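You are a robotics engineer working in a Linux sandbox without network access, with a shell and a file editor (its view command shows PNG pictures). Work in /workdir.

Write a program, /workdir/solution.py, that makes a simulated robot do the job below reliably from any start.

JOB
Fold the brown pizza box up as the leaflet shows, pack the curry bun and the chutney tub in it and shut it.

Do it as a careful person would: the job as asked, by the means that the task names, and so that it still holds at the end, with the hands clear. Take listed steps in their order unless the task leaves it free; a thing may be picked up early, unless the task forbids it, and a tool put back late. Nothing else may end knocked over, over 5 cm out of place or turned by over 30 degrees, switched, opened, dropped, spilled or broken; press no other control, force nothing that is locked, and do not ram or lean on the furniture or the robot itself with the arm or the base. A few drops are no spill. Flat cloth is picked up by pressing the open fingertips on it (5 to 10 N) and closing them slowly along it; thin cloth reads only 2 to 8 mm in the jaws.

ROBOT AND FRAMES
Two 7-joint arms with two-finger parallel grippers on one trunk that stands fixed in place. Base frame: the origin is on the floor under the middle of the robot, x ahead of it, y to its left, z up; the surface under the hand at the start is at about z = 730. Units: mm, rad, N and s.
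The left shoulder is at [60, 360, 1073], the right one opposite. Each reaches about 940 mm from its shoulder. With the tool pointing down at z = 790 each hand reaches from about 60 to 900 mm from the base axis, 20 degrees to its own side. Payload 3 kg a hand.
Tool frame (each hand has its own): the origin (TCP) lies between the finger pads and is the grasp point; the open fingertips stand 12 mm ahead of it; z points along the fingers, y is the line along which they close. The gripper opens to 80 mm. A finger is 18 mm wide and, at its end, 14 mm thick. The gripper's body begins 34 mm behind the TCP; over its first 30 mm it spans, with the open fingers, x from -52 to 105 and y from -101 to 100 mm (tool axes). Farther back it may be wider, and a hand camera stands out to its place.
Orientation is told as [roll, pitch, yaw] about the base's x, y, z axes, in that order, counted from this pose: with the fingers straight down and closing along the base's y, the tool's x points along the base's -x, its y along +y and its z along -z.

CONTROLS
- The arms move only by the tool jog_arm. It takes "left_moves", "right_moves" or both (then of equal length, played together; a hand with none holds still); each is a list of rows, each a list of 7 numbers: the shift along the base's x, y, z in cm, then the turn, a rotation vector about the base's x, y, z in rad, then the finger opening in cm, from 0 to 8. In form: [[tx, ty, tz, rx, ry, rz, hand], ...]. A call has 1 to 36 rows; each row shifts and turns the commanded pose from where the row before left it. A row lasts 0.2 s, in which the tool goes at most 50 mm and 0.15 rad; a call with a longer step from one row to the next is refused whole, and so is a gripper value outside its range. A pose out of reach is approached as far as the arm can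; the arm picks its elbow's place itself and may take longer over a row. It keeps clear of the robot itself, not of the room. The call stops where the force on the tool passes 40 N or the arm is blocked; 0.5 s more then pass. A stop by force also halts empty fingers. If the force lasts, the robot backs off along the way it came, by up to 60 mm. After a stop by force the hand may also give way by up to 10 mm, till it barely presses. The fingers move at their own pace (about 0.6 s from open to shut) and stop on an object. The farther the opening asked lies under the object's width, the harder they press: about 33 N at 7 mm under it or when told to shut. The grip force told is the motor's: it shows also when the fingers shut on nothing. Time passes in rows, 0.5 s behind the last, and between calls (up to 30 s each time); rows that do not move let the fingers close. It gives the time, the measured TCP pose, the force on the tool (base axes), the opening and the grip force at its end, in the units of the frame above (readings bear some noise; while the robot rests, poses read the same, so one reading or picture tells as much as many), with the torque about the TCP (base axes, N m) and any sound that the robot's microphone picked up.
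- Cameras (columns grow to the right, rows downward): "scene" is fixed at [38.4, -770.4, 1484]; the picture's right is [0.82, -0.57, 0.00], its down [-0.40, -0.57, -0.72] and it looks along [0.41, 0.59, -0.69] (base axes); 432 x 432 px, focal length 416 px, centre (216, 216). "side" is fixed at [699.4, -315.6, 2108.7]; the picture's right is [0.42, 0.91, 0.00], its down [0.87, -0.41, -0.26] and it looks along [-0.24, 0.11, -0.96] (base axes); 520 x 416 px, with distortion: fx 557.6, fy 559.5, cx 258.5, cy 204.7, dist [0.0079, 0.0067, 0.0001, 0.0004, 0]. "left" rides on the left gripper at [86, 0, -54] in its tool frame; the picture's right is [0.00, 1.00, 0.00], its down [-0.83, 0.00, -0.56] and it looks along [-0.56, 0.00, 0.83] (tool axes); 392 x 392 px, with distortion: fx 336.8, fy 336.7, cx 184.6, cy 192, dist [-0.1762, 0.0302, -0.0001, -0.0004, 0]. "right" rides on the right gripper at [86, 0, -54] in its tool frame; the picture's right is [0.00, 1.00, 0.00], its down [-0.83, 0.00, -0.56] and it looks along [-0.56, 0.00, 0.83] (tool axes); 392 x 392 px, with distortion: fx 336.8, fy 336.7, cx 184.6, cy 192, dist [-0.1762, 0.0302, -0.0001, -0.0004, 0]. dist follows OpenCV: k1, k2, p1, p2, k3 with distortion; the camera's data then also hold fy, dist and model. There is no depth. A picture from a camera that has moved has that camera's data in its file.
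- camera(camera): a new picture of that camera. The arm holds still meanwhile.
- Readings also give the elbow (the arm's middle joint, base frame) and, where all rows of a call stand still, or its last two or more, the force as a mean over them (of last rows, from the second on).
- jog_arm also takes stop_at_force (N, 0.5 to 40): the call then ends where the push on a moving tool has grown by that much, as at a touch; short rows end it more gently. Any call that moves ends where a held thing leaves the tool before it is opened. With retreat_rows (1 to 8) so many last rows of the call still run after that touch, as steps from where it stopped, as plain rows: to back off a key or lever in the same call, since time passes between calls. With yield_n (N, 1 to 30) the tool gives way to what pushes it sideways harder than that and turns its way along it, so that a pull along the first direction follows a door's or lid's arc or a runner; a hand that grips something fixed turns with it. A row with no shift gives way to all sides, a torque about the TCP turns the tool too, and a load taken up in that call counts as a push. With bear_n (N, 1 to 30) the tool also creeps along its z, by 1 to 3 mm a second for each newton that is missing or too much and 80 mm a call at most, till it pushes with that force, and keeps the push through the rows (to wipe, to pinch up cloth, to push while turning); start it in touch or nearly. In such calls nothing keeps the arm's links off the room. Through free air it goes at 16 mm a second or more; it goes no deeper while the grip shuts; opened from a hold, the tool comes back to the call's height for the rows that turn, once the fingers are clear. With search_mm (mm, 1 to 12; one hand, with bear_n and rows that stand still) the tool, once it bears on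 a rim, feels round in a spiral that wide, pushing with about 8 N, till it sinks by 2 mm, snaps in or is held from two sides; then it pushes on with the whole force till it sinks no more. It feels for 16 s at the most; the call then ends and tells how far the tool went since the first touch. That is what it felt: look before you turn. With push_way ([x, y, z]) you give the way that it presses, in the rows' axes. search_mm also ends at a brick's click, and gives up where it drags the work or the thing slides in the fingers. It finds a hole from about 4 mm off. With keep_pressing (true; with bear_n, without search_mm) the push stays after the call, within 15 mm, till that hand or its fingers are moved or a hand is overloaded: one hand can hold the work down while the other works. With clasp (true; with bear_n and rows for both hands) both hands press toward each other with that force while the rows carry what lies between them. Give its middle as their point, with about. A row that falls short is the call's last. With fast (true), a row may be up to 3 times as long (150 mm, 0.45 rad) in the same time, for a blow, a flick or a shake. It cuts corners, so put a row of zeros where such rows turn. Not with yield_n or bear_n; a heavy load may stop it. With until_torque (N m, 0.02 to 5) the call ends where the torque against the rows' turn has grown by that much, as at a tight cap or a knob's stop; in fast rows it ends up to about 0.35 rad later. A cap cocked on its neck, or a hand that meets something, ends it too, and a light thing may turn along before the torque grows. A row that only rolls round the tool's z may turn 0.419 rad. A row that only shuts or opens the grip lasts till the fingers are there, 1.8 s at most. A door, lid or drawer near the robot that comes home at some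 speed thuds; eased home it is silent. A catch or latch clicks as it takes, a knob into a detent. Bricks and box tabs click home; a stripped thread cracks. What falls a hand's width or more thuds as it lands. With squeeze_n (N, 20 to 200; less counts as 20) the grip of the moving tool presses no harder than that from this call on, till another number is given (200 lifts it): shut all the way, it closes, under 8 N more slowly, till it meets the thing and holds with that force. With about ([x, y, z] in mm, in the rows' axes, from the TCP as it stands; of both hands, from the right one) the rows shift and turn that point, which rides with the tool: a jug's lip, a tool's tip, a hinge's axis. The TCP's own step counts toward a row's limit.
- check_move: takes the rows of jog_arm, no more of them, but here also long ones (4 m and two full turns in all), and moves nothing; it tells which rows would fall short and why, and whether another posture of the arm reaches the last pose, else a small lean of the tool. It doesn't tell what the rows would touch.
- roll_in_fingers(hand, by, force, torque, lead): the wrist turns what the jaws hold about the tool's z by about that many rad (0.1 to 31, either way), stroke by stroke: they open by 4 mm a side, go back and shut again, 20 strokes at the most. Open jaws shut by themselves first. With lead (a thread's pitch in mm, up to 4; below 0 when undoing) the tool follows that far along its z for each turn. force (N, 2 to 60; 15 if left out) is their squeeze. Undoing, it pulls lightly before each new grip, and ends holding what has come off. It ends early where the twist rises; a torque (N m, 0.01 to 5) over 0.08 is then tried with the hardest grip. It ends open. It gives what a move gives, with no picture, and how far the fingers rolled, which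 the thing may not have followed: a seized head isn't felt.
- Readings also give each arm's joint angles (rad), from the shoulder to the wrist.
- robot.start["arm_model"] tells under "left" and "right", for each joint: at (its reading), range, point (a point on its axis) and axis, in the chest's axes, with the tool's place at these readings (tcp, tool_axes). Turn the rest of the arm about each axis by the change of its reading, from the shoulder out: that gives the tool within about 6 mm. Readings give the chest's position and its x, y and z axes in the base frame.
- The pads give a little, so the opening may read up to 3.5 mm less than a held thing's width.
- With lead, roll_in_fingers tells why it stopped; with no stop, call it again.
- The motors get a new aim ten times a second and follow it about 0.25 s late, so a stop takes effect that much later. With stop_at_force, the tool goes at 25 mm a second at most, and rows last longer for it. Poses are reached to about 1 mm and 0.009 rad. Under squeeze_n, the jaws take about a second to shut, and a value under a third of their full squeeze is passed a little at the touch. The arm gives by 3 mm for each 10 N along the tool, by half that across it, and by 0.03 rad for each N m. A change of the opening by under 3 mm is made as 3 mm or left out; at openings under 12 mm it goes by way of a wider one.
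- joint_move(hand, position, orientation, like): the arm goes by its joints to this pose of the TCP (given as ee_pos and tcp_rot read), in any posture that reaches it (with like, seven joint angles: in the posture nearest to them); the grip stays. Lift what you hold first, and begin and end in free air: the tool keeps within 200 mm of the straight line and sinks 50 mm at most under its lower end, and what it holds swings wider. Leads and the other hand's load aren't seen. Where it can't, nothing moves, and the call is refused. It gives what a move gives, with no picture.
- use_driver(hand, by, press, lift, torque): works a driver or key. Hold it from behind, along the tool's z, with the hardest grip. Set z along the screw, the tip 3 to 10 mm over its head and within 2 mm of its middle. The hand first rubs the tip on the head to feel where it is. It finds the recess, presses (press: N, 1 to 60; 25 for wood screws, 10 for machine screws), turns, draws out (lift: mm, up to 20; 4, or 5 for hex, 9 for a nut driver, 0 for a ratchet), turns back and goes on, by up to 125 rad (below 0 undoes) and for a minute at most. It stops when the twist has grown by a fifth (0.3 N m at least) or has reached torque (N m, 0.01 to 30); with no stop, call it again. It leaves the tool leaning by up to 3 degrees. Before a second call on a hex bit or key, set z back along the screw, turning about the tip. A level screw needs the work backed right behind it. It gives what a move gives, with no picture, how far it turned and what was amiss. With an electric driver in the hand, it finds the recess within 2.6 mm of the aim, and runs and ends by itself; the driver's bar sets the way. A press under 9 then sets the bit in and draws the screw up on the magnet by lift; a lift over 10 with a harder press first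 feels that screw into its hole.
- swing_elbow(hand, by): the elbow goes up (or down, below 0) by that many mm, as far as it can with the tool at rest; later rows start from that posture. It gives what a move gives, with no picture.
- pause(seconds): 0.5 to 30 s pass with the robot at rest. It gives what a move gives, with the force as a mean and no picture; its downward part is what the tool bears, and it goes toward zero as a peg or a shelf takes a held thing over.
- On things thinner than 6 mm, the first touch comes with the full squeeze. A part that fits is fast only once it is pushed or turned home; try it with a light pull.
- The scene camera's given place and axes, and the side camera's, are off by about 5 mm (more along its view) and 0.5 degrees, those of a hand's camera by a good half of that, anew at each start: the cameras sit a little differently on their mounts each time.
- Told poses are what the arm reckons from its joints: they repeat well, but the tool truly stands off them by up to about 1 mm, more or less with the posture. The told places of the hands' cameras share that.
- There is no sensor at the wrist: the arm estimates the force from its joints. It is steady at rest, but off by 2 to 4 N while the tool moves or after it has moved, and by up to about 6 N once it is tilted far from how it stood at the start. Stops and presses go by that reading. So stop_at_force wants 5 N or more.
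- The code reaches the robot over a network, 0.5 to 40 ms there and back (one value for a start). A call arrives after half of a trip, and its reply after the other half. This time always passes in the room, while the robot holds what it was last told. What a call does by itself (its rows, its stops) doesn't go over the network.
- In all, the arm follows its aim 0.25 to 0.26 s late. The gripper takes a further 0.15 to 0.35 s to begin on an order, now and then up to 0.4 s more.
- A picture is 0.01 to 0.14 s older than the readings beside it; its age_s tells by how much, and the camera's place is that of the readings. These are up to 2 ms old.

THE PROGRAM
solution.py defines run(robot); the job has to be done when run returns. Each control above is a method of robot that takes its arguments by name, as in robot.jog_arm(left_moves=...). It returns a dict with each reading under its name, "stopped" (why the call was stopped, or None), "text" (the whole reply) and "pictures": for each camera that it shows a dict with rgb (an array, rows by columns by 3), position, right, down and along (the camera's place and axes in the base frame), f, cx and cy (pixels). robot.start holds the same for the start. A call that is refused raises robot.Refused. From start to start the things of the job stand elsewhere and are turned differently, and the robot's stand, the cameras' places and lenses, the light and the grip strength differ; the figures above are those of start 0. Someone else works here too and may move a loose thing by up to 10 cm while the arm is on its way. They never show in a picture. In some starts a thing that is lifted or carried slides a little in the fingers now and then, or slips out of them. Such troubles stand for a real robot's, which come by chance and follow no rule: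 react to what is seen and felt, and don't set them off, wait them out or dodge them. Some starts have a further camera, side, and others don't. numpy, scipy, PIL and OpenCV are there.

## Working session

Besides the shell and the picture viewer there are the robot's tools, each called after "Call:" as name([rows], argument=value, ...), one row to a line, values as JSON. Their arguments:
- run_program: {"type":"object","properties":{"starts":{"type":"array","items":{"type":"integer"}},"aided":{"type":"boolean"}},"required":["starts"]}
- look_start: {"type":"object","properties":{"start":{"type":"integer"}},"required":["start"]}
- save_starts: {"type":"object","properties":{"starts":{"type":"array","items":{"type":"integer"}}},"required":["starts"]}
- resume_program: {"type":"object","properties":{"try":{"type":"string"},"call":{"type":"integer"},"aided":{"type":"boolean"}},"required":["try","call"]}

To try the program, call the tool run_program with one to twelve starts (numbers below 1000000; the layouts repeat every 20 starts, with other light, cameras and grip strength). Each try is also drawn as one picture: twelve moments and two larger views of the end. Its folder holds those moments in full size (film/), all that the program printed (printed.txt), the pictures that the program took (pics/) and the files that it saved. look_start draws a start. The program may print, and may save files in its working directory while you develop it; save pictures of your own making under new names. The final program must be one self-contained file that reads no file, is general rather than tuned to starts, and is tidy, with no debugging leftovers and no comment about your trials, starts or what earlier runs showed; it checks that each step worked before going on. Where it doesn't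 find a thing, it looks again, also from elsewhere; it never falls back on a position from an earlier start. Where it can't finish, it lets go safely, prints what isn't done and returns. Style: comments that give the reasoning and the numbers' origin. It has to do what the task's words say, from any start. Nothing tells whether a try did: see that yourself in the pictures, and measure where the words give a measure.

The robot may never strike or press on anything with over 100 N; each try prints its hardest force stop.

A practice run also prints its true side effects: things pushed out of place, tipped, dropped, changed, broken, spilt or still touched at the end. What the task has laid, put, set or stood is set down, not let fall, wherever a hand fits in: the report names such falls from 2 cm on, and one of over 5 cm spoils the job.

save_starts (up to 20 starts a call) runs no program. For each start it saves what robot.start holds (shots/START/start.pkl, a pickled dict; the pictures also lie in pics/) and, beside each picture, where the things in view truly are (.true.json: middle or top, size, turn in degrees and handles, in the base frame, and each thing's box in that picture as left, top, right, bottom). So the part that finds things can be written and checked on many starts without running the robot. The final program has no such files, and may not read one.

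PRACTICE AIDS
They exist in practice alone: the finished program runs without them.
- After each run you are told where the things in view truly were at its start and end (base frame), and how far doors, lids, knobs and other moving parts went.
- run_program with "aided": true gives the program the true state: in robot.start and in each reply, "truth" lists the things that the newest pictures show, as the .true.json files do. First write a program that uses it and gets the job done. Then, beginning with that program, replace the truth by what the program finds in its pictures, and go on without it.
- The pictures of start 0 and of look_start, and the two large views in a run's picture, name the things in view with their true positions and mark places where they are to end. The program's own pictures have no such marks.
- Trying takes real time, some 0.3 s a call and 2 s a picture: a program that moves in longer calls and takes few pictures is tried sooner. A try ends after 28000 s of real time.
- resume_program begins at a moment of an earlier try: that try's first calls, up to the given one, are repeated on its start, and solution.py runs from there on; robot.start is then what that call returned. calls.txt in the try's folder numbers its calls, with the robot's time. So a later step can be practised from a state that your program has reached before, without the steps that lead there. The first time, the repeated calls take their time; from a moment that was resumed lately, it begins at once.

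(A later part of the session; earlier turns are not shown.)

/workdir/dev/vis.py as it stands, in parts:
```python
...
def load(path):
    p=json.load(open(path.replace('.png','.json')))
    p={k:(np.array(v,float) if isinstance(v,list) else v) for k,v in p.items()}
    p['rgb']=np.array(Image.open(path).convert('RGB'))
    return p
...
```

```bash
cd /workdir; cat dev/b2.py
```

```text
def press(g, h, q, R, depth, grip=80):
    air(g, h, [(q[0], q[1], 12)], R, grip=grip, step=30)
    g.go(h, [(q[0], q[1], 4), (q[0], q[1], 3 - depth)], step=2.5)

def begin(g):
    g.frame()
    posture(g, 'right', (0,-120,150), RR, 55)
    posture(g, 'left', (0,150,150), RL, 35)
    g.cam('left'); g.cam('right')

def edge_path(a, L, pre, d):
    """finger's leading bottom corner, (out, up) from the hinge's foot"""
    c, s = cs(a)
    if a <= 90: return np.array([(L - pre)*c + 1.5*s, 1.5 + L*s - 1.5*c - d - pre*s*0.3])
    r = L - d
    return np.array([r*c + 1.5*s, 1.5 + r*s - 1.5*c])

def pry(g, h, P, L, pre, R, grip):
    air(g, h, [P((L+7,8))], R, grip=grip, step=30); g.go(h, [P((L+6,-2))], step=2.5)
    dz = g.tip(h)[2] - P((0,0))[2]
    Q = lambda q: P(q) + [0, 0, dz]
    for k in range(3):
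        g.go(h, [Q((L+6,0.8)), Q((L-3.5,0.8)), Q((L-3.5,-2.5)), Q((L-pre,-2.5))], step=3); g.show('bite %.1f' % dz, [h])
        g.go(h, [Q(edge_path(a,L,pre+a/20,2.5)) for a in range(6,49,7)], step=8); g.show('lift', [h])
        f = np.linalg.norm(g.force(h)); l = np.linalg.norm(lag(g, h))
        g.go(h, [Q((L+6,35)), Q((L+6,6))], step=15); g.show('rest f %.1f lag %.1f' % (f, l), [])
        if f > 3.5 and l > 1.5: break
        pre += 1
    else: raise Fail('pry')
    return Q

def sides(g):
    press(g, 'right', (0,-55), RR, 10); g.show('press')
    for sg, k in ((1,'Ls'),(-1,'Rs')):
        R = ry(2.5*sg) @ RL
        def P(q): return np.array([sg*(86.4 + q[0] - 39.5), 58, q[1] + 2.3])
        g.go('left', [P((55,80))], R, grip=80)
        P = pry(g, 'left', P, 43.4, 10, R, 80); g.frame()
        g.go('left', [P((48,2)), P((40,2))], step=10)
        g.go('left', [P(edge_path(a,43.4,5,10)) for a in range(20,91,10)] + [P(edge_path(a,43.4,0,10)) for a in (100,110,120,128)], step=6); g.show('over')
        for i in range(2):
            g.frame()
            cyc = [P(edge_path(a,43.4,0,10)) for a in (95,65,50,65,95,120,128)]
            g.go('left', cyc*4, step=30); g.show('cycles')
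        g.go('left', [P((5,34)), P((30,34)), P((30,80))], step=20); g.show('rest')

def ear(g, h, R, sg, e, top, lean=70, n=1):
    """sg: side, e: +1 front, -1 back"""
    c, s = cs(lean)
    def P(phi, r=36, gap=0):
        cp, sp = cs(phi)
        hinge = np.array([86.4 + 30*c/s, 88])
        d = np.array([-sp, cp]); nn = np.array([cp, sp])
        q = hinge + r*d + (14*abs(cp) + 9*abs(sp) + 1.5 + gap)*nn
        return np.array([sg*q[0], e*q[1], 24 + 8*sp*c/0.34])
    air(g, h, [P(0,gap=16)+[0,0,50]], R, grip=0)
    g.go(h, [P(0,gap=16)] + [P(a) for a in range(0, top+1, 15)], step=15); g.show(f'ear {top}', [h])
    if n > 1: g.go(h, [P(a) for a in (top-30, top-60, top-80, top-60, top-30, top)]*(n-1), step=30); g.show('cycles', [h])
    g.go(h, [P(a) for a in range(top-15, 44, -15)] + [P(45,gap=10), P(45,gap=10)+[0,0,40]], step=20); g.show('ear rest', [h])

def back_ears(g):
    g.frame()
    g.go('left', [(0,112,80)], RL); press(g, 'left', (0,112), RL, 8); g.show('left holds')
    g.go('right', [(0,-55,70),(0,-130,80)], RR)
    ear(g, 'right', RR, 1, -1, 150, n=3); ear(g, 'right', RR, -1, -1, 150)

def RB(lean=15): return rx(lean) @ RR
def pinch_side(g, sg, v, depth):
    R = RB()
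    air(g, 'right', [(sg*92,v,75),(sg*92,v,14)], R, grip=80, step=25)
    g.go('right', [(sg*92,v,9), (sg*86.4,v,9)], step=3)
    g.by('right', (0,0,0), grip=0, rest=4, squeeze_n=35); g.show('pinched %.1f' % g.last['right_opening'])
    if depth: g.by('right', (0,0,-depth), step=2); g.show('pressed', ['right'])

def front_ears(g):
    g.frame()
    g.go('left', [(0,112,70),(0,160,80)], RL)
    g.go('right', [(0,-120,150)], RR, grip=80); posture(g, 'right', (0,-80,150), RR, 55)
    press(g, 'right', (0,-55), RR, 8); g.frame()
    ear(g, 'left', RL, 1, 1, 105); ear(g, 'left', RL, -1, 1, 105)
    g.go('left', [(0,200,80)], RL); g.show('ears done')

def fw_lift(g):
    g.frame(); h = 'left'; L = 90.3
    def P(q): return np.array([0, 91.7 + q[0] + 9, q[1]])
    P = pry(g, h, P, L, 6, RL, 0)
    g.go(h, [P((L+6,2)), P((L-3,2))], step=10)
    g.go(h, [P(edge_path(a,L,3,15)) for a in range(20,91,10)], step=10); g.show('up 90', [h])
    g.go(h, [P(edge_path(a,L,3,15)) for a in (100,110)], step=10); g.show('up 110', [h])
    g.go(h, [P(edge_path(a,L,3,15)) for a in (90,70,50)] + [P((100,70))], step=20); g.show('rest')

def prop(g):
    g.frame()
    g.go('right', [(0,-55,75)], RR, grip=80)
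    pinch_side(g, 1, -65, 7)

def fw_up(g):
    g.frame()
    g.go('left', [(0,215,100)], R0, grip=30); air(g, 'left', [(0,215,45)])
    for q in ((140,50),(120,62),(100,72),(85,76),(74,71),(66,64),(61,57),(58,52)):
        g.go('left', [(0, q[0] + 29, q[1])], step=8); g.show(f'roof {q}', ['left'])

def unpinch(g):
    g.by('right', (0,0,7), step=3); g.by('right', (0,0,0), grip=80, rest=2); g.by('right', (0,0,60))

def side2(g):
    g.frame()
    unpinch(g); g.show('let go')
    pinch_side(g, -1, -65, 0)
    g.go('left', [(0, 83, 45)], step=4); g.show('roof down', ['left'])

def inner(g):
    for q in ((81,38),(80,30),(80,20),(80,10)):
        g.go('left', [(0,)+q], step=4)
    g.by('right', (0,0,0), grip=80, rest=2); g.by('right', (0,0,60)); g.show('let go')

def click(g):
    def sh(t):
        g.show(f'{t} {g.last["left_opening"]} {g.last["left_grip_force"]}', ['left'])
        return g.last["left_opening"] < 13
    g.go('left', [(0,80,4.5)], step=2); sh('low')
    for k in range(3):
        g.go('left', [(0,85,4.5)]*8, grip=0, squeeze_n=200, step=2)
        if sh('shut'): break
        g.by('left', (0,0,0), rest=12)
        if sh('wait'): break
        g.by('left', (0,0,0), rest=2, grip=32); sh('open')
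    log([l for l in g.last['text'].split('\n') if 'left_' not in l and 'right_' not in l and 'chest' not in l])
    g.by('left', (0,0,0), rest=5, grip=30); sh('open')

def seat(g):
    g.by('left', (0,0,60)); g.frame()
    air(g, 'left', [(0,88,56)], R0, grip=0)
    for w in (46,43,40):
        g.go('left', [(0,88,w)], step=2); g.show(f'seat {w}', ['left'])
    g.go('left', [(0,88,60)]); g.show('seated')

def slide(g):
    g.go('right', [(0,-200,150)], RR)
    air(g, 'left', [(0,88,60)]*3, R0, grip=40); g.go('left', [(0,88,25)], step=15)
    g.by('left', (0,0,0), grip=0, rest=4, squeeze_n=20)
    g.by('left', (0,80,0), step=15); g.show('slid', ['left']); g.frame()
    g.by('left', (0,0,0), grip=40, rest=2); g.by('left', (0,0,60)); g.frame(); g.show('free')

def earmax(g):
    g.go('left', [(0,200,150)], R0, grip=80); posture(g, 'left', (0,100,150), RL, 35)
    press(g, 'left', (0,60), RL, 5)
    posture(g, 'right', (60,-120,150), RR, 55)
    air(g, 'right', [(56,-112,70), (56,-112,20)], RR, grip=0)
    g.go('right', [(56,-90,20),(52,-70,20),(55,-55,20)], step=10); g.show('ear', ['right'])
    for u in (60,64,67,70,73):
        g.go('right', [(u,-50,20)], step=3); g.show(f'ear {u}', ['right'])
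    g.go('right', [(52,-55,20),(52,-75,20),(56,-112,20),(56,-112,70)], step=15); g.show('ear rest')

def overfold(g, h, P, L):
    g.go(h, [P((L+4,2)), P((L-3,2))], step=10)
    g.go(h, [P(edge_path(a,L,5,8)) for a in range(20,91,10)] + [P(edge_path(a,L,0,8)) for a in (100,110,120)], step=6); g.show('over 120', [h])
    for a in (135,150,165):
        g.go(h, [P(edge_path(a,L,0,8))], step=3); g.show(f'over {a}', [h])
        if np.linalg.norm(g.force(h)) > 14: break
    g.go(h, [P(edge_path(b,L,0,8)) for b in range(a-15,40,-15)] + [P((L,L)), P((L,70))], step=20); g.show('rest')

def hold(g, h, q, R, want=27):
    press(g, h, q, R, 8)
    for k in range(3):
        f = g.force(h)[2]
        if f > want - 2: break
        g.by(h, (0,0,-(want - f)/3), step=2.5)
    g.show('hold %.1f' % g.ctip(h)[2], [h])

def wing(g, h, sg, v, Rh):
    R = ry(2.5*sg) @ Rh
    def P(q): return np.array([sg*(81.8 + q[0] - 39.5), v, q[1] + 2.3])
    g.go(h, [P((42,70))], R, grip=80); g.cam(h)
    P = pry(g, h, P, 34, 9, R, 80); g.frame()
    overfold(g, h, P, 34)

def wing1(g):
    g.frame()
    g.go('right', [(0,-298,90)], RR, grip=80); hold(g, 'right', (0,-298), RR)
    g.go('left', [(0,60,90),(0,-150,90)], RL); g.frame(); log(sw(g))
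    wing(g, 'left', -1, -187, RL)

def wing2(g):
    g.go('left', [(0,-165,70)], RL); hold(g, 'left', (0,-165), RL)
    g.go('right', [(0,-298,70)], RR); g.frame()
    wing(g, 'right', 1, -278, RR)

def flap0(g):
    g.go('right', [(0,-361,70)], RR, grip=0)
    g.by('left', (0,0,20)); hold(g, 'left', (0,-185), RL); g.frame()

def flap(g):
    h = 'right'; L = 34.5; pre = 8
    for name, R, G, off in (('outer', R0, 0, (0,-14,0)), ('yaw60', rz(60) @ rx(2.5) @ R0, 80, rz(60) @ np.array([-9,39.5,2.3]) + [-20,0,0])):
        def P(q): return np.array([0, -307.5 - q[0], q[1]]) + off
        g.go(h, [P((L+20,50))], grip=G); g.go(h, [P((L+20,50))], R); g.frame()
        air(g, h, [P((L+7,8))], R, step=30)
        g.go(h, [P((L+7,2.5))], step=3); g.go(h, [P((L+7,-1.5))], step=0.8); g.show('touch ' + name, [h])
        if g.last['stopped']: raise Fail('stop')
        g.go(h, [P((L+7,0.8)), P((L-3.5,0.8)), P((L-3.5,-2.5)), P((L-pre,-2.5))], step=2); g.show('bite', [h])
        for a in (12,20,28,36,48):
            g.go(h, [P(edge_path(a,L,pre,2.5))]); g.show(f'a {a} {g.ctip(h)[1:]} fl {now(g,"fl")}', [h])
            if np.linalg.norm(g.force(h)) < 3: break
        g.go(h, [P((L+6,25)), P((L+16,60))]); g.show('rest', []); log(now(g,'fl'))
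        if now(g,'fl') > 8: break
    else: raise Fail('flap')
    def P(q): return np.array([0, -307.5 - q[0] - 9, q[1]])
    g.go(h, [P((L+16,60))], RR, grip=0); air(g, h, [P((L+6,8))]); g.frame()
    overfold(g, h, P, L)

def ear2(g):
    g.go('left', [(0,-185,70),(0,55,70)], RL); hold(g, 'left', (0,55), RL, 18); g.frame()
    g.go('right', [(0,-300,90)], RR, grip=0); posture(g, 'right', (0,-150,100), RR, 55)
    air(g, 'right', [(-56,-112,70), (-56,-112,20)], RR, grip=0)
    g.go('right', [(-56,-90,20),(-52,-70,20),(-55,-57,20),(-64,-55,20)], step=8); g.show('ear', ['right'])
    g.go('right', [(-52,-57,20),(-52,-75,20),(-56,-112,20),(-56,-112,70)], step=15); g.show('ear rest')

def flatten(g, h, R, sg, v, F):
    def P(q): return np.array([sg*(81.8 + q[0] + 14), v, q[1]])
    g.go(h, [P((25,70))], R, grip=0); air(g, h, [P((20,26))])
    g.go(h, [P(edge_path(a,34,0,8)) for a in range(70,161,10)], step=6); g.show('160', [h])
    for w in (9,7,5):
        g.go(h, [P((-25,w))], step=1.5); g.show(f'w {w}', [h])
    if F:
        g.go(h, [P((-25,1))], step=1); g.show(f'hard', [h]); g.by(h, (0,0,0), rest=15); g.show('dwell', [h])
    g.go(h, [P(edge_path(a,34,0,8)) for a in range(160,80,-15)] + [P((20,30)), P((20,70))], step=15); g.show('rest', []); g.frame()

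def crease(g):
    g.go('right', [(0,-112,75),(0,-280,75)], RR)
    g.go('left', [(0,55,70),(0,-160,70)], RL); hold(g, 'left', (0,-160), RL); g.frame()
    flatten(g, 'right', RR, 1, -275, 0)
    g.go('right', [(0,-290,70)], RR, grip=80); hold(g, 'right', (0,-290), RR); g.go('left', [(0,-160,70)]); g.frame()
    flatten(g, 'left', RL, -1, -175, 1)
    g.go('left', [(0,55,75)], RL, grip=80); g.go('right', [(0,-290,70)])

def clamp(g):
    R = rx(-25) @ RL
    g.go('left', [(0,55,75)], RL); g.frame(); air(g, 'left', [(-87,80,80)], R, grip=40)
    g.go('left', [(-87,60,24)], step=15)
    g.by('left', (0,0,0), grip=0, rest=4, squeeze_n=35); g.by('left', (0,0,-5), step=2); g.show('clamp %.1f' % g.last['left_opening'], ['left'])

def lid1(g):
    g.frame(); h = 'right'; H = np.array([0,-91.6,1.5])
    def W(th, flex):
        F = H + rx(-th) @ np.array([0,-216,0]); R = rx(9 - th + flex)
        return (F + R @ np.array([0,0,14]), R @ R0)
    q, R = W(0,0)
    g.go(h, [q + [0,0,60]], RR, grip=40); air(g, h, [q + [0,0,50]], R); g.go(h, [q], R, step=15)
    g.by(h, (0,0,0), grip=0, rest=4, squeeze_n=25); g.show('pinch %.1f' % g.last['right_opening'], [h])
    for a in ((5,10,15,20,26,33,40),(47,54,60,65,70)):
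        g.go(h, [W(t, t*0.75) for t in a], step=25); g.show(f'lift {a[-1]}')
    g.go(h, [W(t, 12 + (t*0.75-12)*(t-28)/42) for t in (64,58,50,42,35,28)], step=25); g.show('back', [h])
    g.by(h, (0,0,0), grip=50, rest=2); g.by(h, g.B.T @ g.cmd[h][1][:,2] * -50); g.show('free', [h])

def push_path(a, r=160):
    """a: 0..90 back wall rising, 90..180 lid coming down"""
    if a <= 90:
        c, s = cs(a); p = np.array([0, -91.6 - (43+r)*c - 1.5*s, 1.5 + (43+r)*s - 1.5*c]); t = 30
    else:
        c, s = cs(a-90); p = np.array([0, -91.6 + r*s - 1.5*c, 44.5 + r*c + 1.5*s]); t = 30 - (a-90)/6
    return (p + rx(t) @ np.array([0,-9,0]), rx(t) @ RR)

def lid2(g):
    g.frame(); h = 'right'; a = now(g,'bw') + now(g,'lid') - 4
    q, R = push_path(a)
    g.go(h, [q + [0,-50,90]], R, grip=0); air(g, h, [q + [0,-45,0]], R); g.go(h, [q], step=20); g.show('under', [h])
    for a1 in (60,90,110,130):
        g.go(h, [push_path(t, np.interp(t,(70,120),(160,120))) for t in np.linspace(a+3,a1,4)], step=25); g.show(f'{a1}', [h]); a = a1
    if now(g,'lid') < 30: raise Fail('lid')
    g.by('left', (0,0,5), step=2); g.by('left', (0,0,0), grip=40, rest=2); g.show('open')
    g.go('left', [(-87,100,62),(-87,130,62)]); air(g, 'left', [(0,140,58),(0,140,28)], grip=0); g.go('left', [(0,102,28)], step=10); g.show('left stops')

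def lid3(g):
    h = 'right'
    g.go(h, [push_path(t,120) for t in (134,138,142)], step=6); g.show('142', [h])
    g.go('left', [(0,150,40)], step=10); g.show('left away', []); g.frame()
    for a in (148,154,160):
        g.go(h, [push_path(a,120)], step=6); g.show(f'{a}', [h]); g.frame()
    g.go('left', [(0,135,52)], rx(-35) @ RL); g.cam('left'); g.frame()

def lid4(g):
    h = 'right'; t = 20; R = rx(t) @ R0; ey = rx(t) @ np.array([0,1,0])
    def top(v, a): return np.array([0, v, 46 + (v + 91.6)*math.tan(math.radians(90-a))])
    g.go('left', [(0,150,52)])
    g.go(h, [top(0,70) + [0,0,1]], R, step=5); g.show('R0', [h]); g.frame()
    for G in (20,40,60,80):
        g.go(h, [top(-24,70) - ey*G/2 + [0,0,1]]*3, R, grip=G, step=5)
    g.show('open', [h]); g.frame()
    g.go(h, [top(-24,78) - ey*40], step=2); g.frame(); g.go(h, [top(-18,78) - ey*40], step=2); g.show('78', [h]); g.frame()
    for v in (99,93,89,86):
        g.go('left', [(0,v,53.5)], step=5); g.show(f'flap {v}')
    for a in (80,82,84):
        g.go(h, [top(-18,a) - ey*40], step=1); g.show(f'{a}')
    g.go('left', [(0,140,58)]); g.show('left off', [])
    for a in (87,90,93,97):
        g.go(h, [top(-18,a) - ey*40], step=1); g.show(f'{a}', [h])
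        if np.linalg.norm(g.force(h)) > 22: break
    g.cam('left')
    g.by(h, (0,0,15), step=5); g.show('off'); g.by(h, (0,0,45), step=10); g.show('off'); g.cam('left')

def after(g):
    g.frame()
    g.go('right', [(0,-200,200)], R0); g.go('left', [(0,200,200)], RL)
    for k in range(2):
        g.last = g.r.pause(seconds=30); g.cam('left'); log([(k, now(g,k)) for k in ('bw','lid','fl')])
    g.cam('right')

def creep(g):
    g.frame(); h = 'right'
    g.go('right', [(0,-340,70)], RR, grip=0)
    g.go('left', [(0,-185,75)], RL); hold(g, 'left', (0,-185), RL); g.frame()
    def P(q): return np.array([0, -307.5 - q[0] - 9, q[1]])
    air(g, h, [P((20,26))])
    def fold(top, w, t):
        g.go(h, [P(edge_path(a,34,0,8)) for a in range(70,top+1,10)] + ([P((-25,w))] if w is not None else []), step=6); 
        if t: g.last = g.r.pause(seconds=t); g.n += 1
        a = now(g,'fl'); f = g.force(h)
        g.go(h, [P(edge_path(a,34,0,8)) for a in range(top,80,-15)] + [P((20,26))], step=15); log(top, w, t, 'at', a, f, 'rest', now(g,'fl'))
    fold(130, None, 0); fold(130, None, 25); fold(160, None, 0); fold(160, None, 25); fold(160, 4, 0); fold(160, 4, 25)
    g.last = g.r.pause(seconds=20); g.n += 1; log('later', now(g,'fl'))
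    g.go(h, [P((20,70))]); g.go('left', [(0,-185,75),(0,55,75)], RL)

def base(g):
    g.frame()
    hold(g, 'left', (0,55), RL, 15)

def lift(g):
    g.frame(); h = 'right'; H = np.array([0,-91.6,1.5])
    def W(th): return (H + rx(-th) @ np.array([81.8,-170,12]), rx(15 - th*0.8) @ RR)
    q, R = W(0)
    air(g, h, [q + [0,-13,50]], R, grip=30); g.go(h, [q], R, step=15)
    g.by(h, (0,0,0), grip=0, rest=4, squeeze_n=20); g.show('pinch %.1f' % g.last['right_opening'], [h])
    for a in ((5,10,15,20,26,33,40),(47,54,60,65,70)):
        g.go(h, [W(t) for t in a], step=25); g.show(f'lift {a[-1]}', [h])
    g.go(h, [W(t) for t in (64,58,50,42,35,28,22)], step=25); g.show('back', [h])
    g.by(h, (0,0,0), grip=30, rest=2); g.by(h, g.B.T @ g.cmd[h][1][:,2] * -50); g.show('free', [h])

def raise1(g):
    g.frame(); h = 'right'; a = now(g,'bw') + now(g,'lid') - 4
    q, R = push_path(a)
    g.go(h, [q + [0,-50,90]], R, grip=0); air(g, h, [q + [0,-45,0]], R); g.go(h, [q], step=20)
    g.go(h, [push_path(t) for t in np.linspace(a+3,102,12)], step=25); g.show('102', [h])
    g.go(h, [push_path(t) for t in np.linspace(95,35,8)], step=25); g.show('back', [h])
    g.go('left', [(0,55,80),(0,130,80)], RL); g.show('off', [])

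def shut(g):
    g.frame(); h = 'right'
    air(g, 'left', [(0,125,70)], rx(-40) @ RL, grip=0); g.go('left', [(0,98,43.5)], step=8); g.show('stop', ['left']); a = 35
    for a1 in (70,100,120,135,150,160):
        g.go(h, [push_path(t, np.interp(t,(90,150),(160,115))) for t in np.linspace(a+3,a1,4)], step=15); g.show(f'{a1}', [h]); a = a1
    g.go('left', [(0,140,55)]); g.show('left off', [])
    for t in (165,169,172,176,180,182):
        g.go(h, [push_path(t,115)], step=2); g.show(f'{t}', [h])
    g.by(h, (0,0,15), step=5); g.show('off'); g.by(h, (0,0,65), step=10); g.show('off')
    g.last = g.r.pause(seconds=15); g.n += 1; g.show('later'); g.cam('left')

def lean_path(a, r, t):
    """open hand closing along v: the front finger on the lid's outer face"""
    if a <= 90:
        c, s = cs(a); p = np.array([0, -91.6 - (43+r)*c - 1.5*s, 1.5 + (43+r)*s - 1.5*c])
    else:
        c, s = cs(a-90); p = np.array([0, -91.6 + r*s - 1.5*c, 44.5 + r*c + 1.5*s])
    y = 54 if 180 - a > t else 40
    return (p - rx(t) @ np.array([0,y,0]), rx(t) @ R0)

def dwell(g):
    g.frame(); h = 'right'; a = now(g,'bw') + now(g,'lid') - 4
    q, R = push_path(a)
    g.go(h, [q + [0,-50,90]], R, grip=0); air(g, h, [q + [0,-45,0]], R); g.go(h, [q], step=20)
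    g.go(h, [push_path(t) for t in np.linspace(a+3,103,12)], step=25); g.show('103', [h])
    g.last = g.r.pause(seconds=30); g.n += 1
    g.go(h, [push_path(t) for t in np.linspace(95,35,8)] + [(push_path(35)[0] + [0,-30,0], R)], step=25); g.show('back', [h])
    g.go('left', [(0,55,80),(0,150,150)], RL); g.show('off', [])

def shut2(g):
    g.frame(); h = 'right'; RS = rx(-60) @ RR
    g.go('left', [(0,170,130)], R0, grip=0); g.go('left', [(0,170,130)], RR)
    air(g, 'left', [(0,125,70)], RS, grip=0); g.go('left', [(0,97,45)], step=8); g.show('stop', ['left']); a = 35; log(sw(g))
    q, R = lean_path(a,160,30)
    air(g, h, [q + [0,-25,0]], R, grip=80)
    for a1 in (70,100,120,135,150,160,165):
        g.go(h, [lean_path(t, np.interp(t,(110,145),(160,87)), np.interp(t,(130,160),(30,20))) for t in np.linspace(a+3,a1,4)], step=15) if a1 < 160 else g.go(h, [top(-20, a1-90)], step=4)
        g.show(f'{a1}', [h]); a = a1
    g.cam('left')

def top(v, a):
    return (np.array([0, v, 46 + (v + 91.6)*math.tan(math.radians(90-a))]) - rx(20) @ np.array([0,40,0]), rx(20) @ R0)

def shut3(g):
    h = 'right'
    g.go(h, [top(-17, 76)], step=1.5); g.show('76', [h])
    g.go('left', [(0,112,45),(0,112,56.5)], step=8); g.cam('left')
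    for v in (95,90,86,83):
        g.go('left', [(0,v,56.5)], step=3); g.show(f'flap {v}')
    for a in (79,82):
        g.go(h, [top(-17,a)], step=1); g.show(f'{a}')
    g.go('left', [(0,125,58)], step=5); g.show('left off', [])
    for a in (86,90,94):
        g.go(h, [top(-17,a)], step=1); g.show(f'{a}', [h])
        if np.linalg.norm(g.force(h)) > 15: break
    g.cam('left')
    g.by(h, (0,-4,15), step=5); g.show('off'); g.by(h, (0,0,65), step=10)
    g.last = g.r.pause(seconds=10); g.n += 1; g.show('later', []); g.cam('left')

def run(robot):
    staged(robot, [crease, base, lid1, dwell, shut2, shut3])
```

```bash
cd /workdir; cat dev/mk.py dev/vis.py lg pv; cat tmp/tab.py tmp/mos.py; ls shots/0 shots/0/pics; cat shots/0/pics/000_scene.true.json
```

```text
"""mk.py body.py [run stage]: builds solution.py; with a run and a stage it embeds the state saved there."""
import sys, base64, glob, pickle
src = open('dev/lib1.py').read() + open('dev/lib2.py').read()
if len(sys.argv) > 2:
    d = glob.glob(f'runs/{sys.argv[2]}*')[0]
    b = open(f'{d}/state_{sys.argv[3]}.pkl', 'rb').read()
    print('resume', d[5:], 'call', pickle.loads(b)['n'])
    src += f'STATE = pickle.loads(__import__("base64").b64decode({base64.b64encode(b)!r}))\n'
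else: src += 'STATE = None\n'
open('solution.py', 'w').write(src + open(sys.argv[1]).read())
import numpy as np, cv2, json
from PIL import Image
def load(path):
    p=json.load(open(path.replace('.png','.json')))
    p={k:(np.array(v,float) if isinstance(v,list) else v) for k,v in p.items()}
    p['rgb']=np.array(Image.open(path).convert('RGB'))
    return p
def project(pic,P):
    d=np.asarray(P,float)-pic['position']
    z=d@pic['along']; x=d@pic['right']/z; y=d@pic['down']/z
    if 'dist' in pic:
        k1,k2,p1,p2,k3=pic['dist']; r2=x*x+y*y; g=1+k1*r2+k2*r2*r2+k3*r2**3
        x,y=x*g+2*p1*x*y+p2*(r2+2*x*x), y*g+p1*(r2+2*y*y)+2*p2*x*y
    return np.stack([pic['cx']+pic['f']*x,pic['cy']+pic.get('fy',pic['f'])*y],-1)
def rectify(pic,c,yaw,urange,vrange,z,s):
    u=np.arange(urange[0],urange[1],1/s); v=np.arange(vrange[0],vrange[1],1/s)
    V,U=np.meshgrid(v,u)
    cs,sn=np.cos(yaw),np.sin(yaw)
    P=np.stack([c[0]+cs*U-sn*V,c[1]+sn*U+cs*V,np.full_like(U,z)],-1)
    q=project(pic,P).astype(np.float32)
    return cv2.remap(pic['rgb'],q[...,0]-0.5,q[...,1]-0.5,cv2.INTER_CUBIC)
#!/bin/bash
d=$(ls -d /workdir/runs/* | tail -1); echo $d; sed -E "s/ box\[[ 0.-]{0,2}[01]\.[0-9]? +-?[01]\.[0-9]? +0.7\] 17[67].0//; ${1:-}" $d/log.txt; grep -A12 Traceback $d/printed.txt
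#!/usr/bin/env python3
"""pv [run] n [size]: the last n pictures of a run side by side in tmp/a.png"""
import sys,glob
from PIL import Image
a=sys.argv[1:]
d=sorted(glob.glob('/workdir/runs/*'))[-1]
if len(a[0])==3: d=glob.glob(f'/workdir/runs/{a[0]}*')[0]; a=a[1:]
n=int(a[0]); s=int(a[1]) if len(a)>1 else 560
fs=sorted(glob.glob(d+'/pics/*.png'))[-n:]
c=min(n,max(1,1700//s)); W=Image.new('RGB',(s*c,s*((n+c-1)//c)))
for i,f in enumerate(fs):
    im=Image.open(f); k=s/max(im.size)
    W.paste(im.resize((int(im.size[0]*k),int(im.size[1]*k)),Image.LANCZOS),((i%c)*s,(i//c)*s))
W.save('/workdir/tmp/a.png'); print([f.split('/')[-1] for f in fs])
import json,glob,pickle,numpy as np
names=set()
for i in range(20):
    T={}
    for f in glob.glob(f'shots/{i}/pics/*.true.json'):
        for t in json.load(open(f))['things']:
            T[t['name']]=t
    names|=set(T)
    s=pickle.load(open(f'shots/{i}/start.pkl','rb'))
    def g(n):
        t=T.get(n)
        if not t: return None
        return [int(v) for v in t['centre']],t.get('yaw'),[int(v) for v in t.get('size',[])]
    print(i,'box',g('brown pizza box'),'leaf',g('pizza box leaflet'))
    print('    bun',g('curry bun'),'tub',g('chutney tub'),'board',g('serving board'))
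    print('    ',list(s['pictures']),s['left_ee_pos'],s['right_ee_pos'],s['chest position'], np.round(s['pictures']['scene']['position']))
print(names)
import sys; sys.path.insert(0,'dev')
from vis import *
import glob
W=Image.new('RGB',(5*390,4*270))
for k in range(20):
    out=None
    for c in ('scene','side','left','right'):
        f=glob.glob(f'shots/{k}/pics/*_{c}.png')
        if not f: continue
        p=load(f[0])
        X,Y=np.meshgrid(np.linspace(950,140,270),np.linspace(500,-670,390),indexing='ij')
        P=np.stack([X,Y,np.full_like(X,731)],-1)
        d=P-p['position']; z=d@p['along']; r=np.hypot(d@p['right'],d@p['down'])/z
        q=project(p,P).astype(np.float32); h,w=p['rgb'].shape[:2]
        ok=(z>0)&(r<1.1)&(q[...,0]>0)&(q[...,0]<w-1)&(q[...,1]>0)&(q[...,1]<h*(0.72 if c in('left','right') else 1)-1)
        im=cv2.remap(p['rgb'],q[...,0],q[...,1],cv2.INTER_LINEAR)
        if out is None: out=np.zeros_like(im)
        out[ok]=im[ok]
    for x in (300,400): out[int((950-x)/3),::6]=(0,255,255)
    cv2.putText(out,str(k),(4,22),0,0.8,(0,255,0),2)
    W.paste(Image.fromarray(out),((k%5)*390,(k//5)*270))
W.save('tmp/a.png')
shots/0:
pics
start.pkl

shots/0/pics:
000_left.json
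000_left.png
000_left.true.json
000_right.json
000_right.png
000_right.true.json
000_scene.json
000_scene.png
000_scene.true.json
000_side.json
000_side.png
000_side.true.json
{"time_s": 0.0, "things": [{"name": "brown pizza box", "centre": [393.0, -231.0, 731.0], "size": [173.0, 183.0, 3.0], "yaw": -177.0, "tilt": 0, "foot_top_z": [730.0, 733.0], "box": [155, 220, 260, 301]}, {"name": "curry bun", "centre": [467.0, 179.0, 757.0], "size": [52.0, 101.0, 30.0], "yaw": 24.0, "tilt": 0, "foot_top_z": [742.0, 772.0], "box": [135, 148, 164, 165]}, {"name": "brown pizza box inside", "top": [393.0, -233.0, 733.0], "size": [146.0, 146.0], "yaw": -177.0}, {"name": "chutney tub", "centre": [511.0, 78.0, 756.0], "size": [47.0, 47.0, 29.0], "yaw": 24.0, "tilt": 0, "foot_top_z": [742.0, 771.0], "box": [171, 158, 187, 175]}, {"name": "serving board", "centre": [483.0, 142.0, 736.0], "size": [120.0, 220.0, 12.0], "yaw": 24.0, "tilt": 0, "foot_top_z": [730.0, 742.0], "box": [119, 144, 202, 189]}, {"name": "brown pizza box left back ear", "centre": [507.0, -338.0, 731.0], "handles": [[499.0, -357.0, 731.0]], "moves": "turns", "axis": [-1.0, -0.05, 0.0], "pivot": [506.0, -314.0, 731.0], "now": 0.0, "shut_open": [90.0, 0.0], "box": [261, 253, 284, 274]}, {"name": "pizza box leaflet", "centre": [713.0, -348.0, 863.0], "size": [420.0, 193.0, 265.0], "yaw": -89.0, "tilt": 0, "foot_top_z": [730.0, 995.0], "box": [255, 107, 432, 303]}, {"name": "brown pizza box left side", "centre": [501.0, -226.0, 731.0], "moves": "turns", "axis": [0.05, -1.0, 0.0], "pivot": [479.0, -227.0, 731.0], "now": 0.0, "shut_open": [90.0, 0.0], "box": [213, 213, 273, 261]}, {"name": "brown pizza box back wall", "centre": [399.0, -344.0, 731.0], "moves": "turns", "axis": [-1.0, -0.05, 0.0], "pivot": [398.0, -323.0, 731.0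], "now": -0.0, "shut_open": [90.0, 0.0], "box": [201, 262, 274, 315]}, {"name": "brown pizza box left lid wing", "centre": [503.0, -450.0, 731.0], "handles": [[514.0, -459.0, 731.0]], "moves": "turns", "axis": [0.05, -1.0, 0.0], "pivot": [487.0, -448.0, 731.0], "now": 0.0, "shut_open": [90.0, 0.0], "box": [275, 274, 335, 323]}, {"name": "brown pizza box lid", "centre": [405.0, -452.0, 731.0], "moves": "turns", "axis": [-1.0, -0.05, 0.0], "pivot": [400.0, -366.0, 731.0], "now": 0.0, "shut_open": [90.0, 0.0], "box": [216, 274, 332, 376]}, {"name": "brown pizza box left front ear", "centre": [494.0, -110.0, 731.0], "handles": [[485.0, -90.0, 731.0]], "moves": "turns", "axis": [1.0, 0.05, 0.0], "pivot": [497.0, -137.0, 731.0], "now": -0.0, "shut_open": [90.0, 0.0], "box": [200, 204, 224, 220]}, {"name": "brown pizza box right back ear", "centre": [291.0, -350.0, 731.0], "handles": [[296.0, -367.0, 731.0]], "moves": "turns", "axis": [-1.0, -0.05, 0.0], "pivot": [289.0, -325.0, 731.0], "now": 0.0, "shut_open": [90.0, 0.0], "box": [185, 301, 214, 325]}, {"name": "teal t-shirt", "centre": [521.0, 490.0, 752.0], "corners": [[411.0, 472.0, 745.0], [525.0, 395.0, 746.0], [628.0, 522.0, 740.0], [466.0, 607.0, 735.0]], "top_z": 795.0, "own_corners": [[471.0, 467.0, 733.0], [526.0, 496.0, 732.0], [554.0, 428.0, 731.0], [478.0, 605.0, 731.0]], "lies_open": 0.22, "neck": [567.0, 525.0, 732.0], "box": [89, 92, 147, 128]}, {"name": "brown pizza box front wall", "centre": [387.0, -118.0, 731.0], "moves": "turns", "axis": [1.0, 0.05, 0.0], "pivot": [388.0, -140.0, 731.0], "now": -0.0, "shut_open": [90.0, 0.0], "box": [145, 211, 212, 252]}, {"name": "brown pizza box right side", "centre": [285.0, -237.0, 731.0], "moves": "turns", "axis": [-0.05, 1.0, 0.0], "pivot": [307.0, -236.0, 731.0], "now":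 0.0, "shut_open": [90.0, 0.0], "box": [140, 253, 200, 312]}]}
```

View /workdir/start0/pics/000_scene.png

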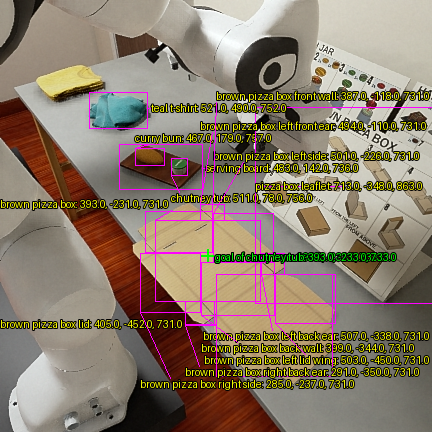

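```bash
cd /workdir; python3 tmp/mos.py; ls runs/052_start4; cat runs/052_start4/printed.txt | head -30; cat runs/052_start4/calls.txt | head -20; python3 -c "
import pickle
s=pickle.load(open('shots/4/start.pkl','rb'))
for k,v in s.items():
    if k not in('pictures','truth'): print(k, str(v)[:600])
for c,p in s['pictures'].items(): print(c,{k:(v if k!='rgb' else v.shape) for k,v in p.items()})
"
```

```text
calls.txt
film
film.png
log.txt
pics
printed.txt
solution.py
state_base.pkl
state_dwell.pkl
state_lid1.pkl
state_shut2.pkl
state_shut3.pkl
1 3.3 s joint_move
2 5.7 s joint_move
3 5.7 s camera
4 5.7 s camera
5 7.5 s jog_arm
6 9.8 s jog_arm
7 11.2 s jog_arm
8 12.3 s jog_arm
9 13.8 s jog_arm
10 15.5 s jog_arm
11 18.1 s jog_arm
12 19.6 s jog_arm
13 24.1 s jog_arm
14 30.3 s jog_arm
15 36.4 s jog_arm
16 38.4 s jog_arm
17 40.6 s jog_arm
18 41.8 s jog_arm
19 43.5 s jog_arm
20 45.2 s jog_arm
stopped None
text time: 0.0
left_ee_pos: [575.3, 189.7, 999.9]
left_tcp_rot: [0.0, 0.0, 0.0]
left_contact_force: [0.0, 0.0, 0.0]
left_wrist_torque: [0.0, 0.0, 0.0]
left_opening: 79.9
left_grip_force: 0.0
left_joint angles: [0.222, 0.068, 0.099, 2.18, -0.009, 0.895, 0.326]
left_elbow: [158.9, 329.3, 1383.1]
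right_ee_pos: [571.1, -356.5, 1063.4]
right_tcp_rot: [0.002, 0.0, -0.002]
right_contact_force: [0.0, 0.0, 0.0]
right_wrist_torque: [0.0, 0.0, 0.0]
right_opening: 79.9
right_grip_force: 0.0
right_joint angles: [0.0, -0.099, 0.005, 2.206, 0.003, 1.035, 0.005]
right_elbow: [110.8, -359.1, 1396.0]
chest position:
time 0.0
left_ee_pos [575.3, 189.7, 999.9]
left_tcp_rot [0.0, 0.0, 0.0]
left_contact_force [0.0, 0.0, 0.0]
left_wrist_torque [0.0, 0.0, 0.0]
left_opening 79.9
left_grip_force 0.0
left_joint angles [0.222, 0.068, 0.099, 2.18, -0.009, 0.895, 0.326]
left_elbow [158.9, 329.3, 1383.1]
right_ee_pos [571.1, -356.5, 1063.4]
right_tcp_rot [0.002, 0.0, -0.002]
right_contact_force [0.0, 0.0, 0.0]
right_wrist_torque [0.0, 0.0, 0.0]
right_opening 79.9
right_grip_force 0.0
right_joint angles [0.0, -0.099, 0.005, 2.206, 0.003, 1.035, 0.005]
right_elbow [110.8, -359.1, 1396.0]
chest position [-0.0, -0.0, 1073.0]
chest axes [[1.0, 0.0004, 0.0], [-0.0004, 1.0, 0.0], [0.0, 0.0, 1.0]]
arm_model {'left': {'at': [0.22113, 0.06789, 0.09896, 2.17939, -0.00855, 0.89483, 0.3255], 'range': [[-2.86234, 2.86234], [-1.72788, 1.72788], [-2.86234, 2.86234], [0.10472, 3.03687], [-2.86234, 2.86234], [-0.57596, 3.12414], [-3.64774, 2.07694]], 'point': [[60.0, 360.0, 0.0], [60.0, 360.0, 0.0], [80.9, 355.3, 315.3], [159.0, 329.4, 309.7], [492.0, 217.8, 133.8], [492.0, 217.8, 133.8], [575.4, 189.7, 26.8]], 'axis': [[0.0, 0.0, -1.0], [0.2194, 0.9756, 0.0], [-0.0662, 0.0149, -0.9977], [0.3145, 0.9492, -0.0067], [-0.7391, 0.2493, 0.6258], [0.3196, 0.9476, 0.0], [0.0, 0.0, 1.0]], 'slides': [False, False, 
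scene {'position': array([ 220.7, -770.1, 1511.4]), 'right': array([ 0.9155, -0.4023,  0.    ]), 'down': array([-0.2988, -0.6799, -0.6696]), 'along': array([ 0.2694,  0.613 , -0.7427]), 'f': 438.7, 'cx': 216.0, 'cy': 216.0, 'age_s': 0.047, 'rgb': (432, 432, 3)}
right {'position': array([ 484.8, -355.4, 1116.6]), 'right': array([2.e-04, 1.e+00, 3.e-04]), 'down': array([ 8.259e-01, -3.000e-04,  5.639e-01]), 'along': array([ 0.5639,  0.    , -0.8259]), 'f': 336.8, 'cx': 184.6, 'cy': 192.0, 'fy': 336.7, 'dist': array([-1.762e-01,  3.020e-02, -1.000e-04, -4.000e-04,  0.000e+00]), 'model': 'radial', 'age_s': 0.039, 'rgb': (392, 392, 3)}
left {'position': array([ 487.9,  189.8, 1053.2]), 'right': array([-0.001 ,  1.    , -0.0016]), 'down': array([0.8257, 0.0017, 0.5641]), 'along': array([ 5.641e-01, -7.000e-04, -8.258e-01]), 'f': 336.8, 'cx': 184.6, 'cy': 192.0, 'fy': 336.7, 'dist': array([-1.762e-01,  3.020e-02, -1.000e-04, -4.000e-04,  0.000e+00]), 'model': 'radial', 'age_s': 0.039, 'rgb': (392, 392, 3)}
side {'position': array([ 110.2, -102.9, 1729.6]), 'right': array([ 0.0176, -0.9998,  0.    ]), 'down': array([-0.9176, -0.0162, -0.3971]), 'along': array([ 0.397 ,  0.007 , -0.9178]), 'f': 490.1, 'cx': 258.5, 'cy': 204.7, 'fy': 491.8, 'dist': array([0.0079, 0.0067, 0.0001, 0.0004, 0.    ]), 'model': 'radial', 'age_s': 0.033, 'rgb': (416, 520, 3)}
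```

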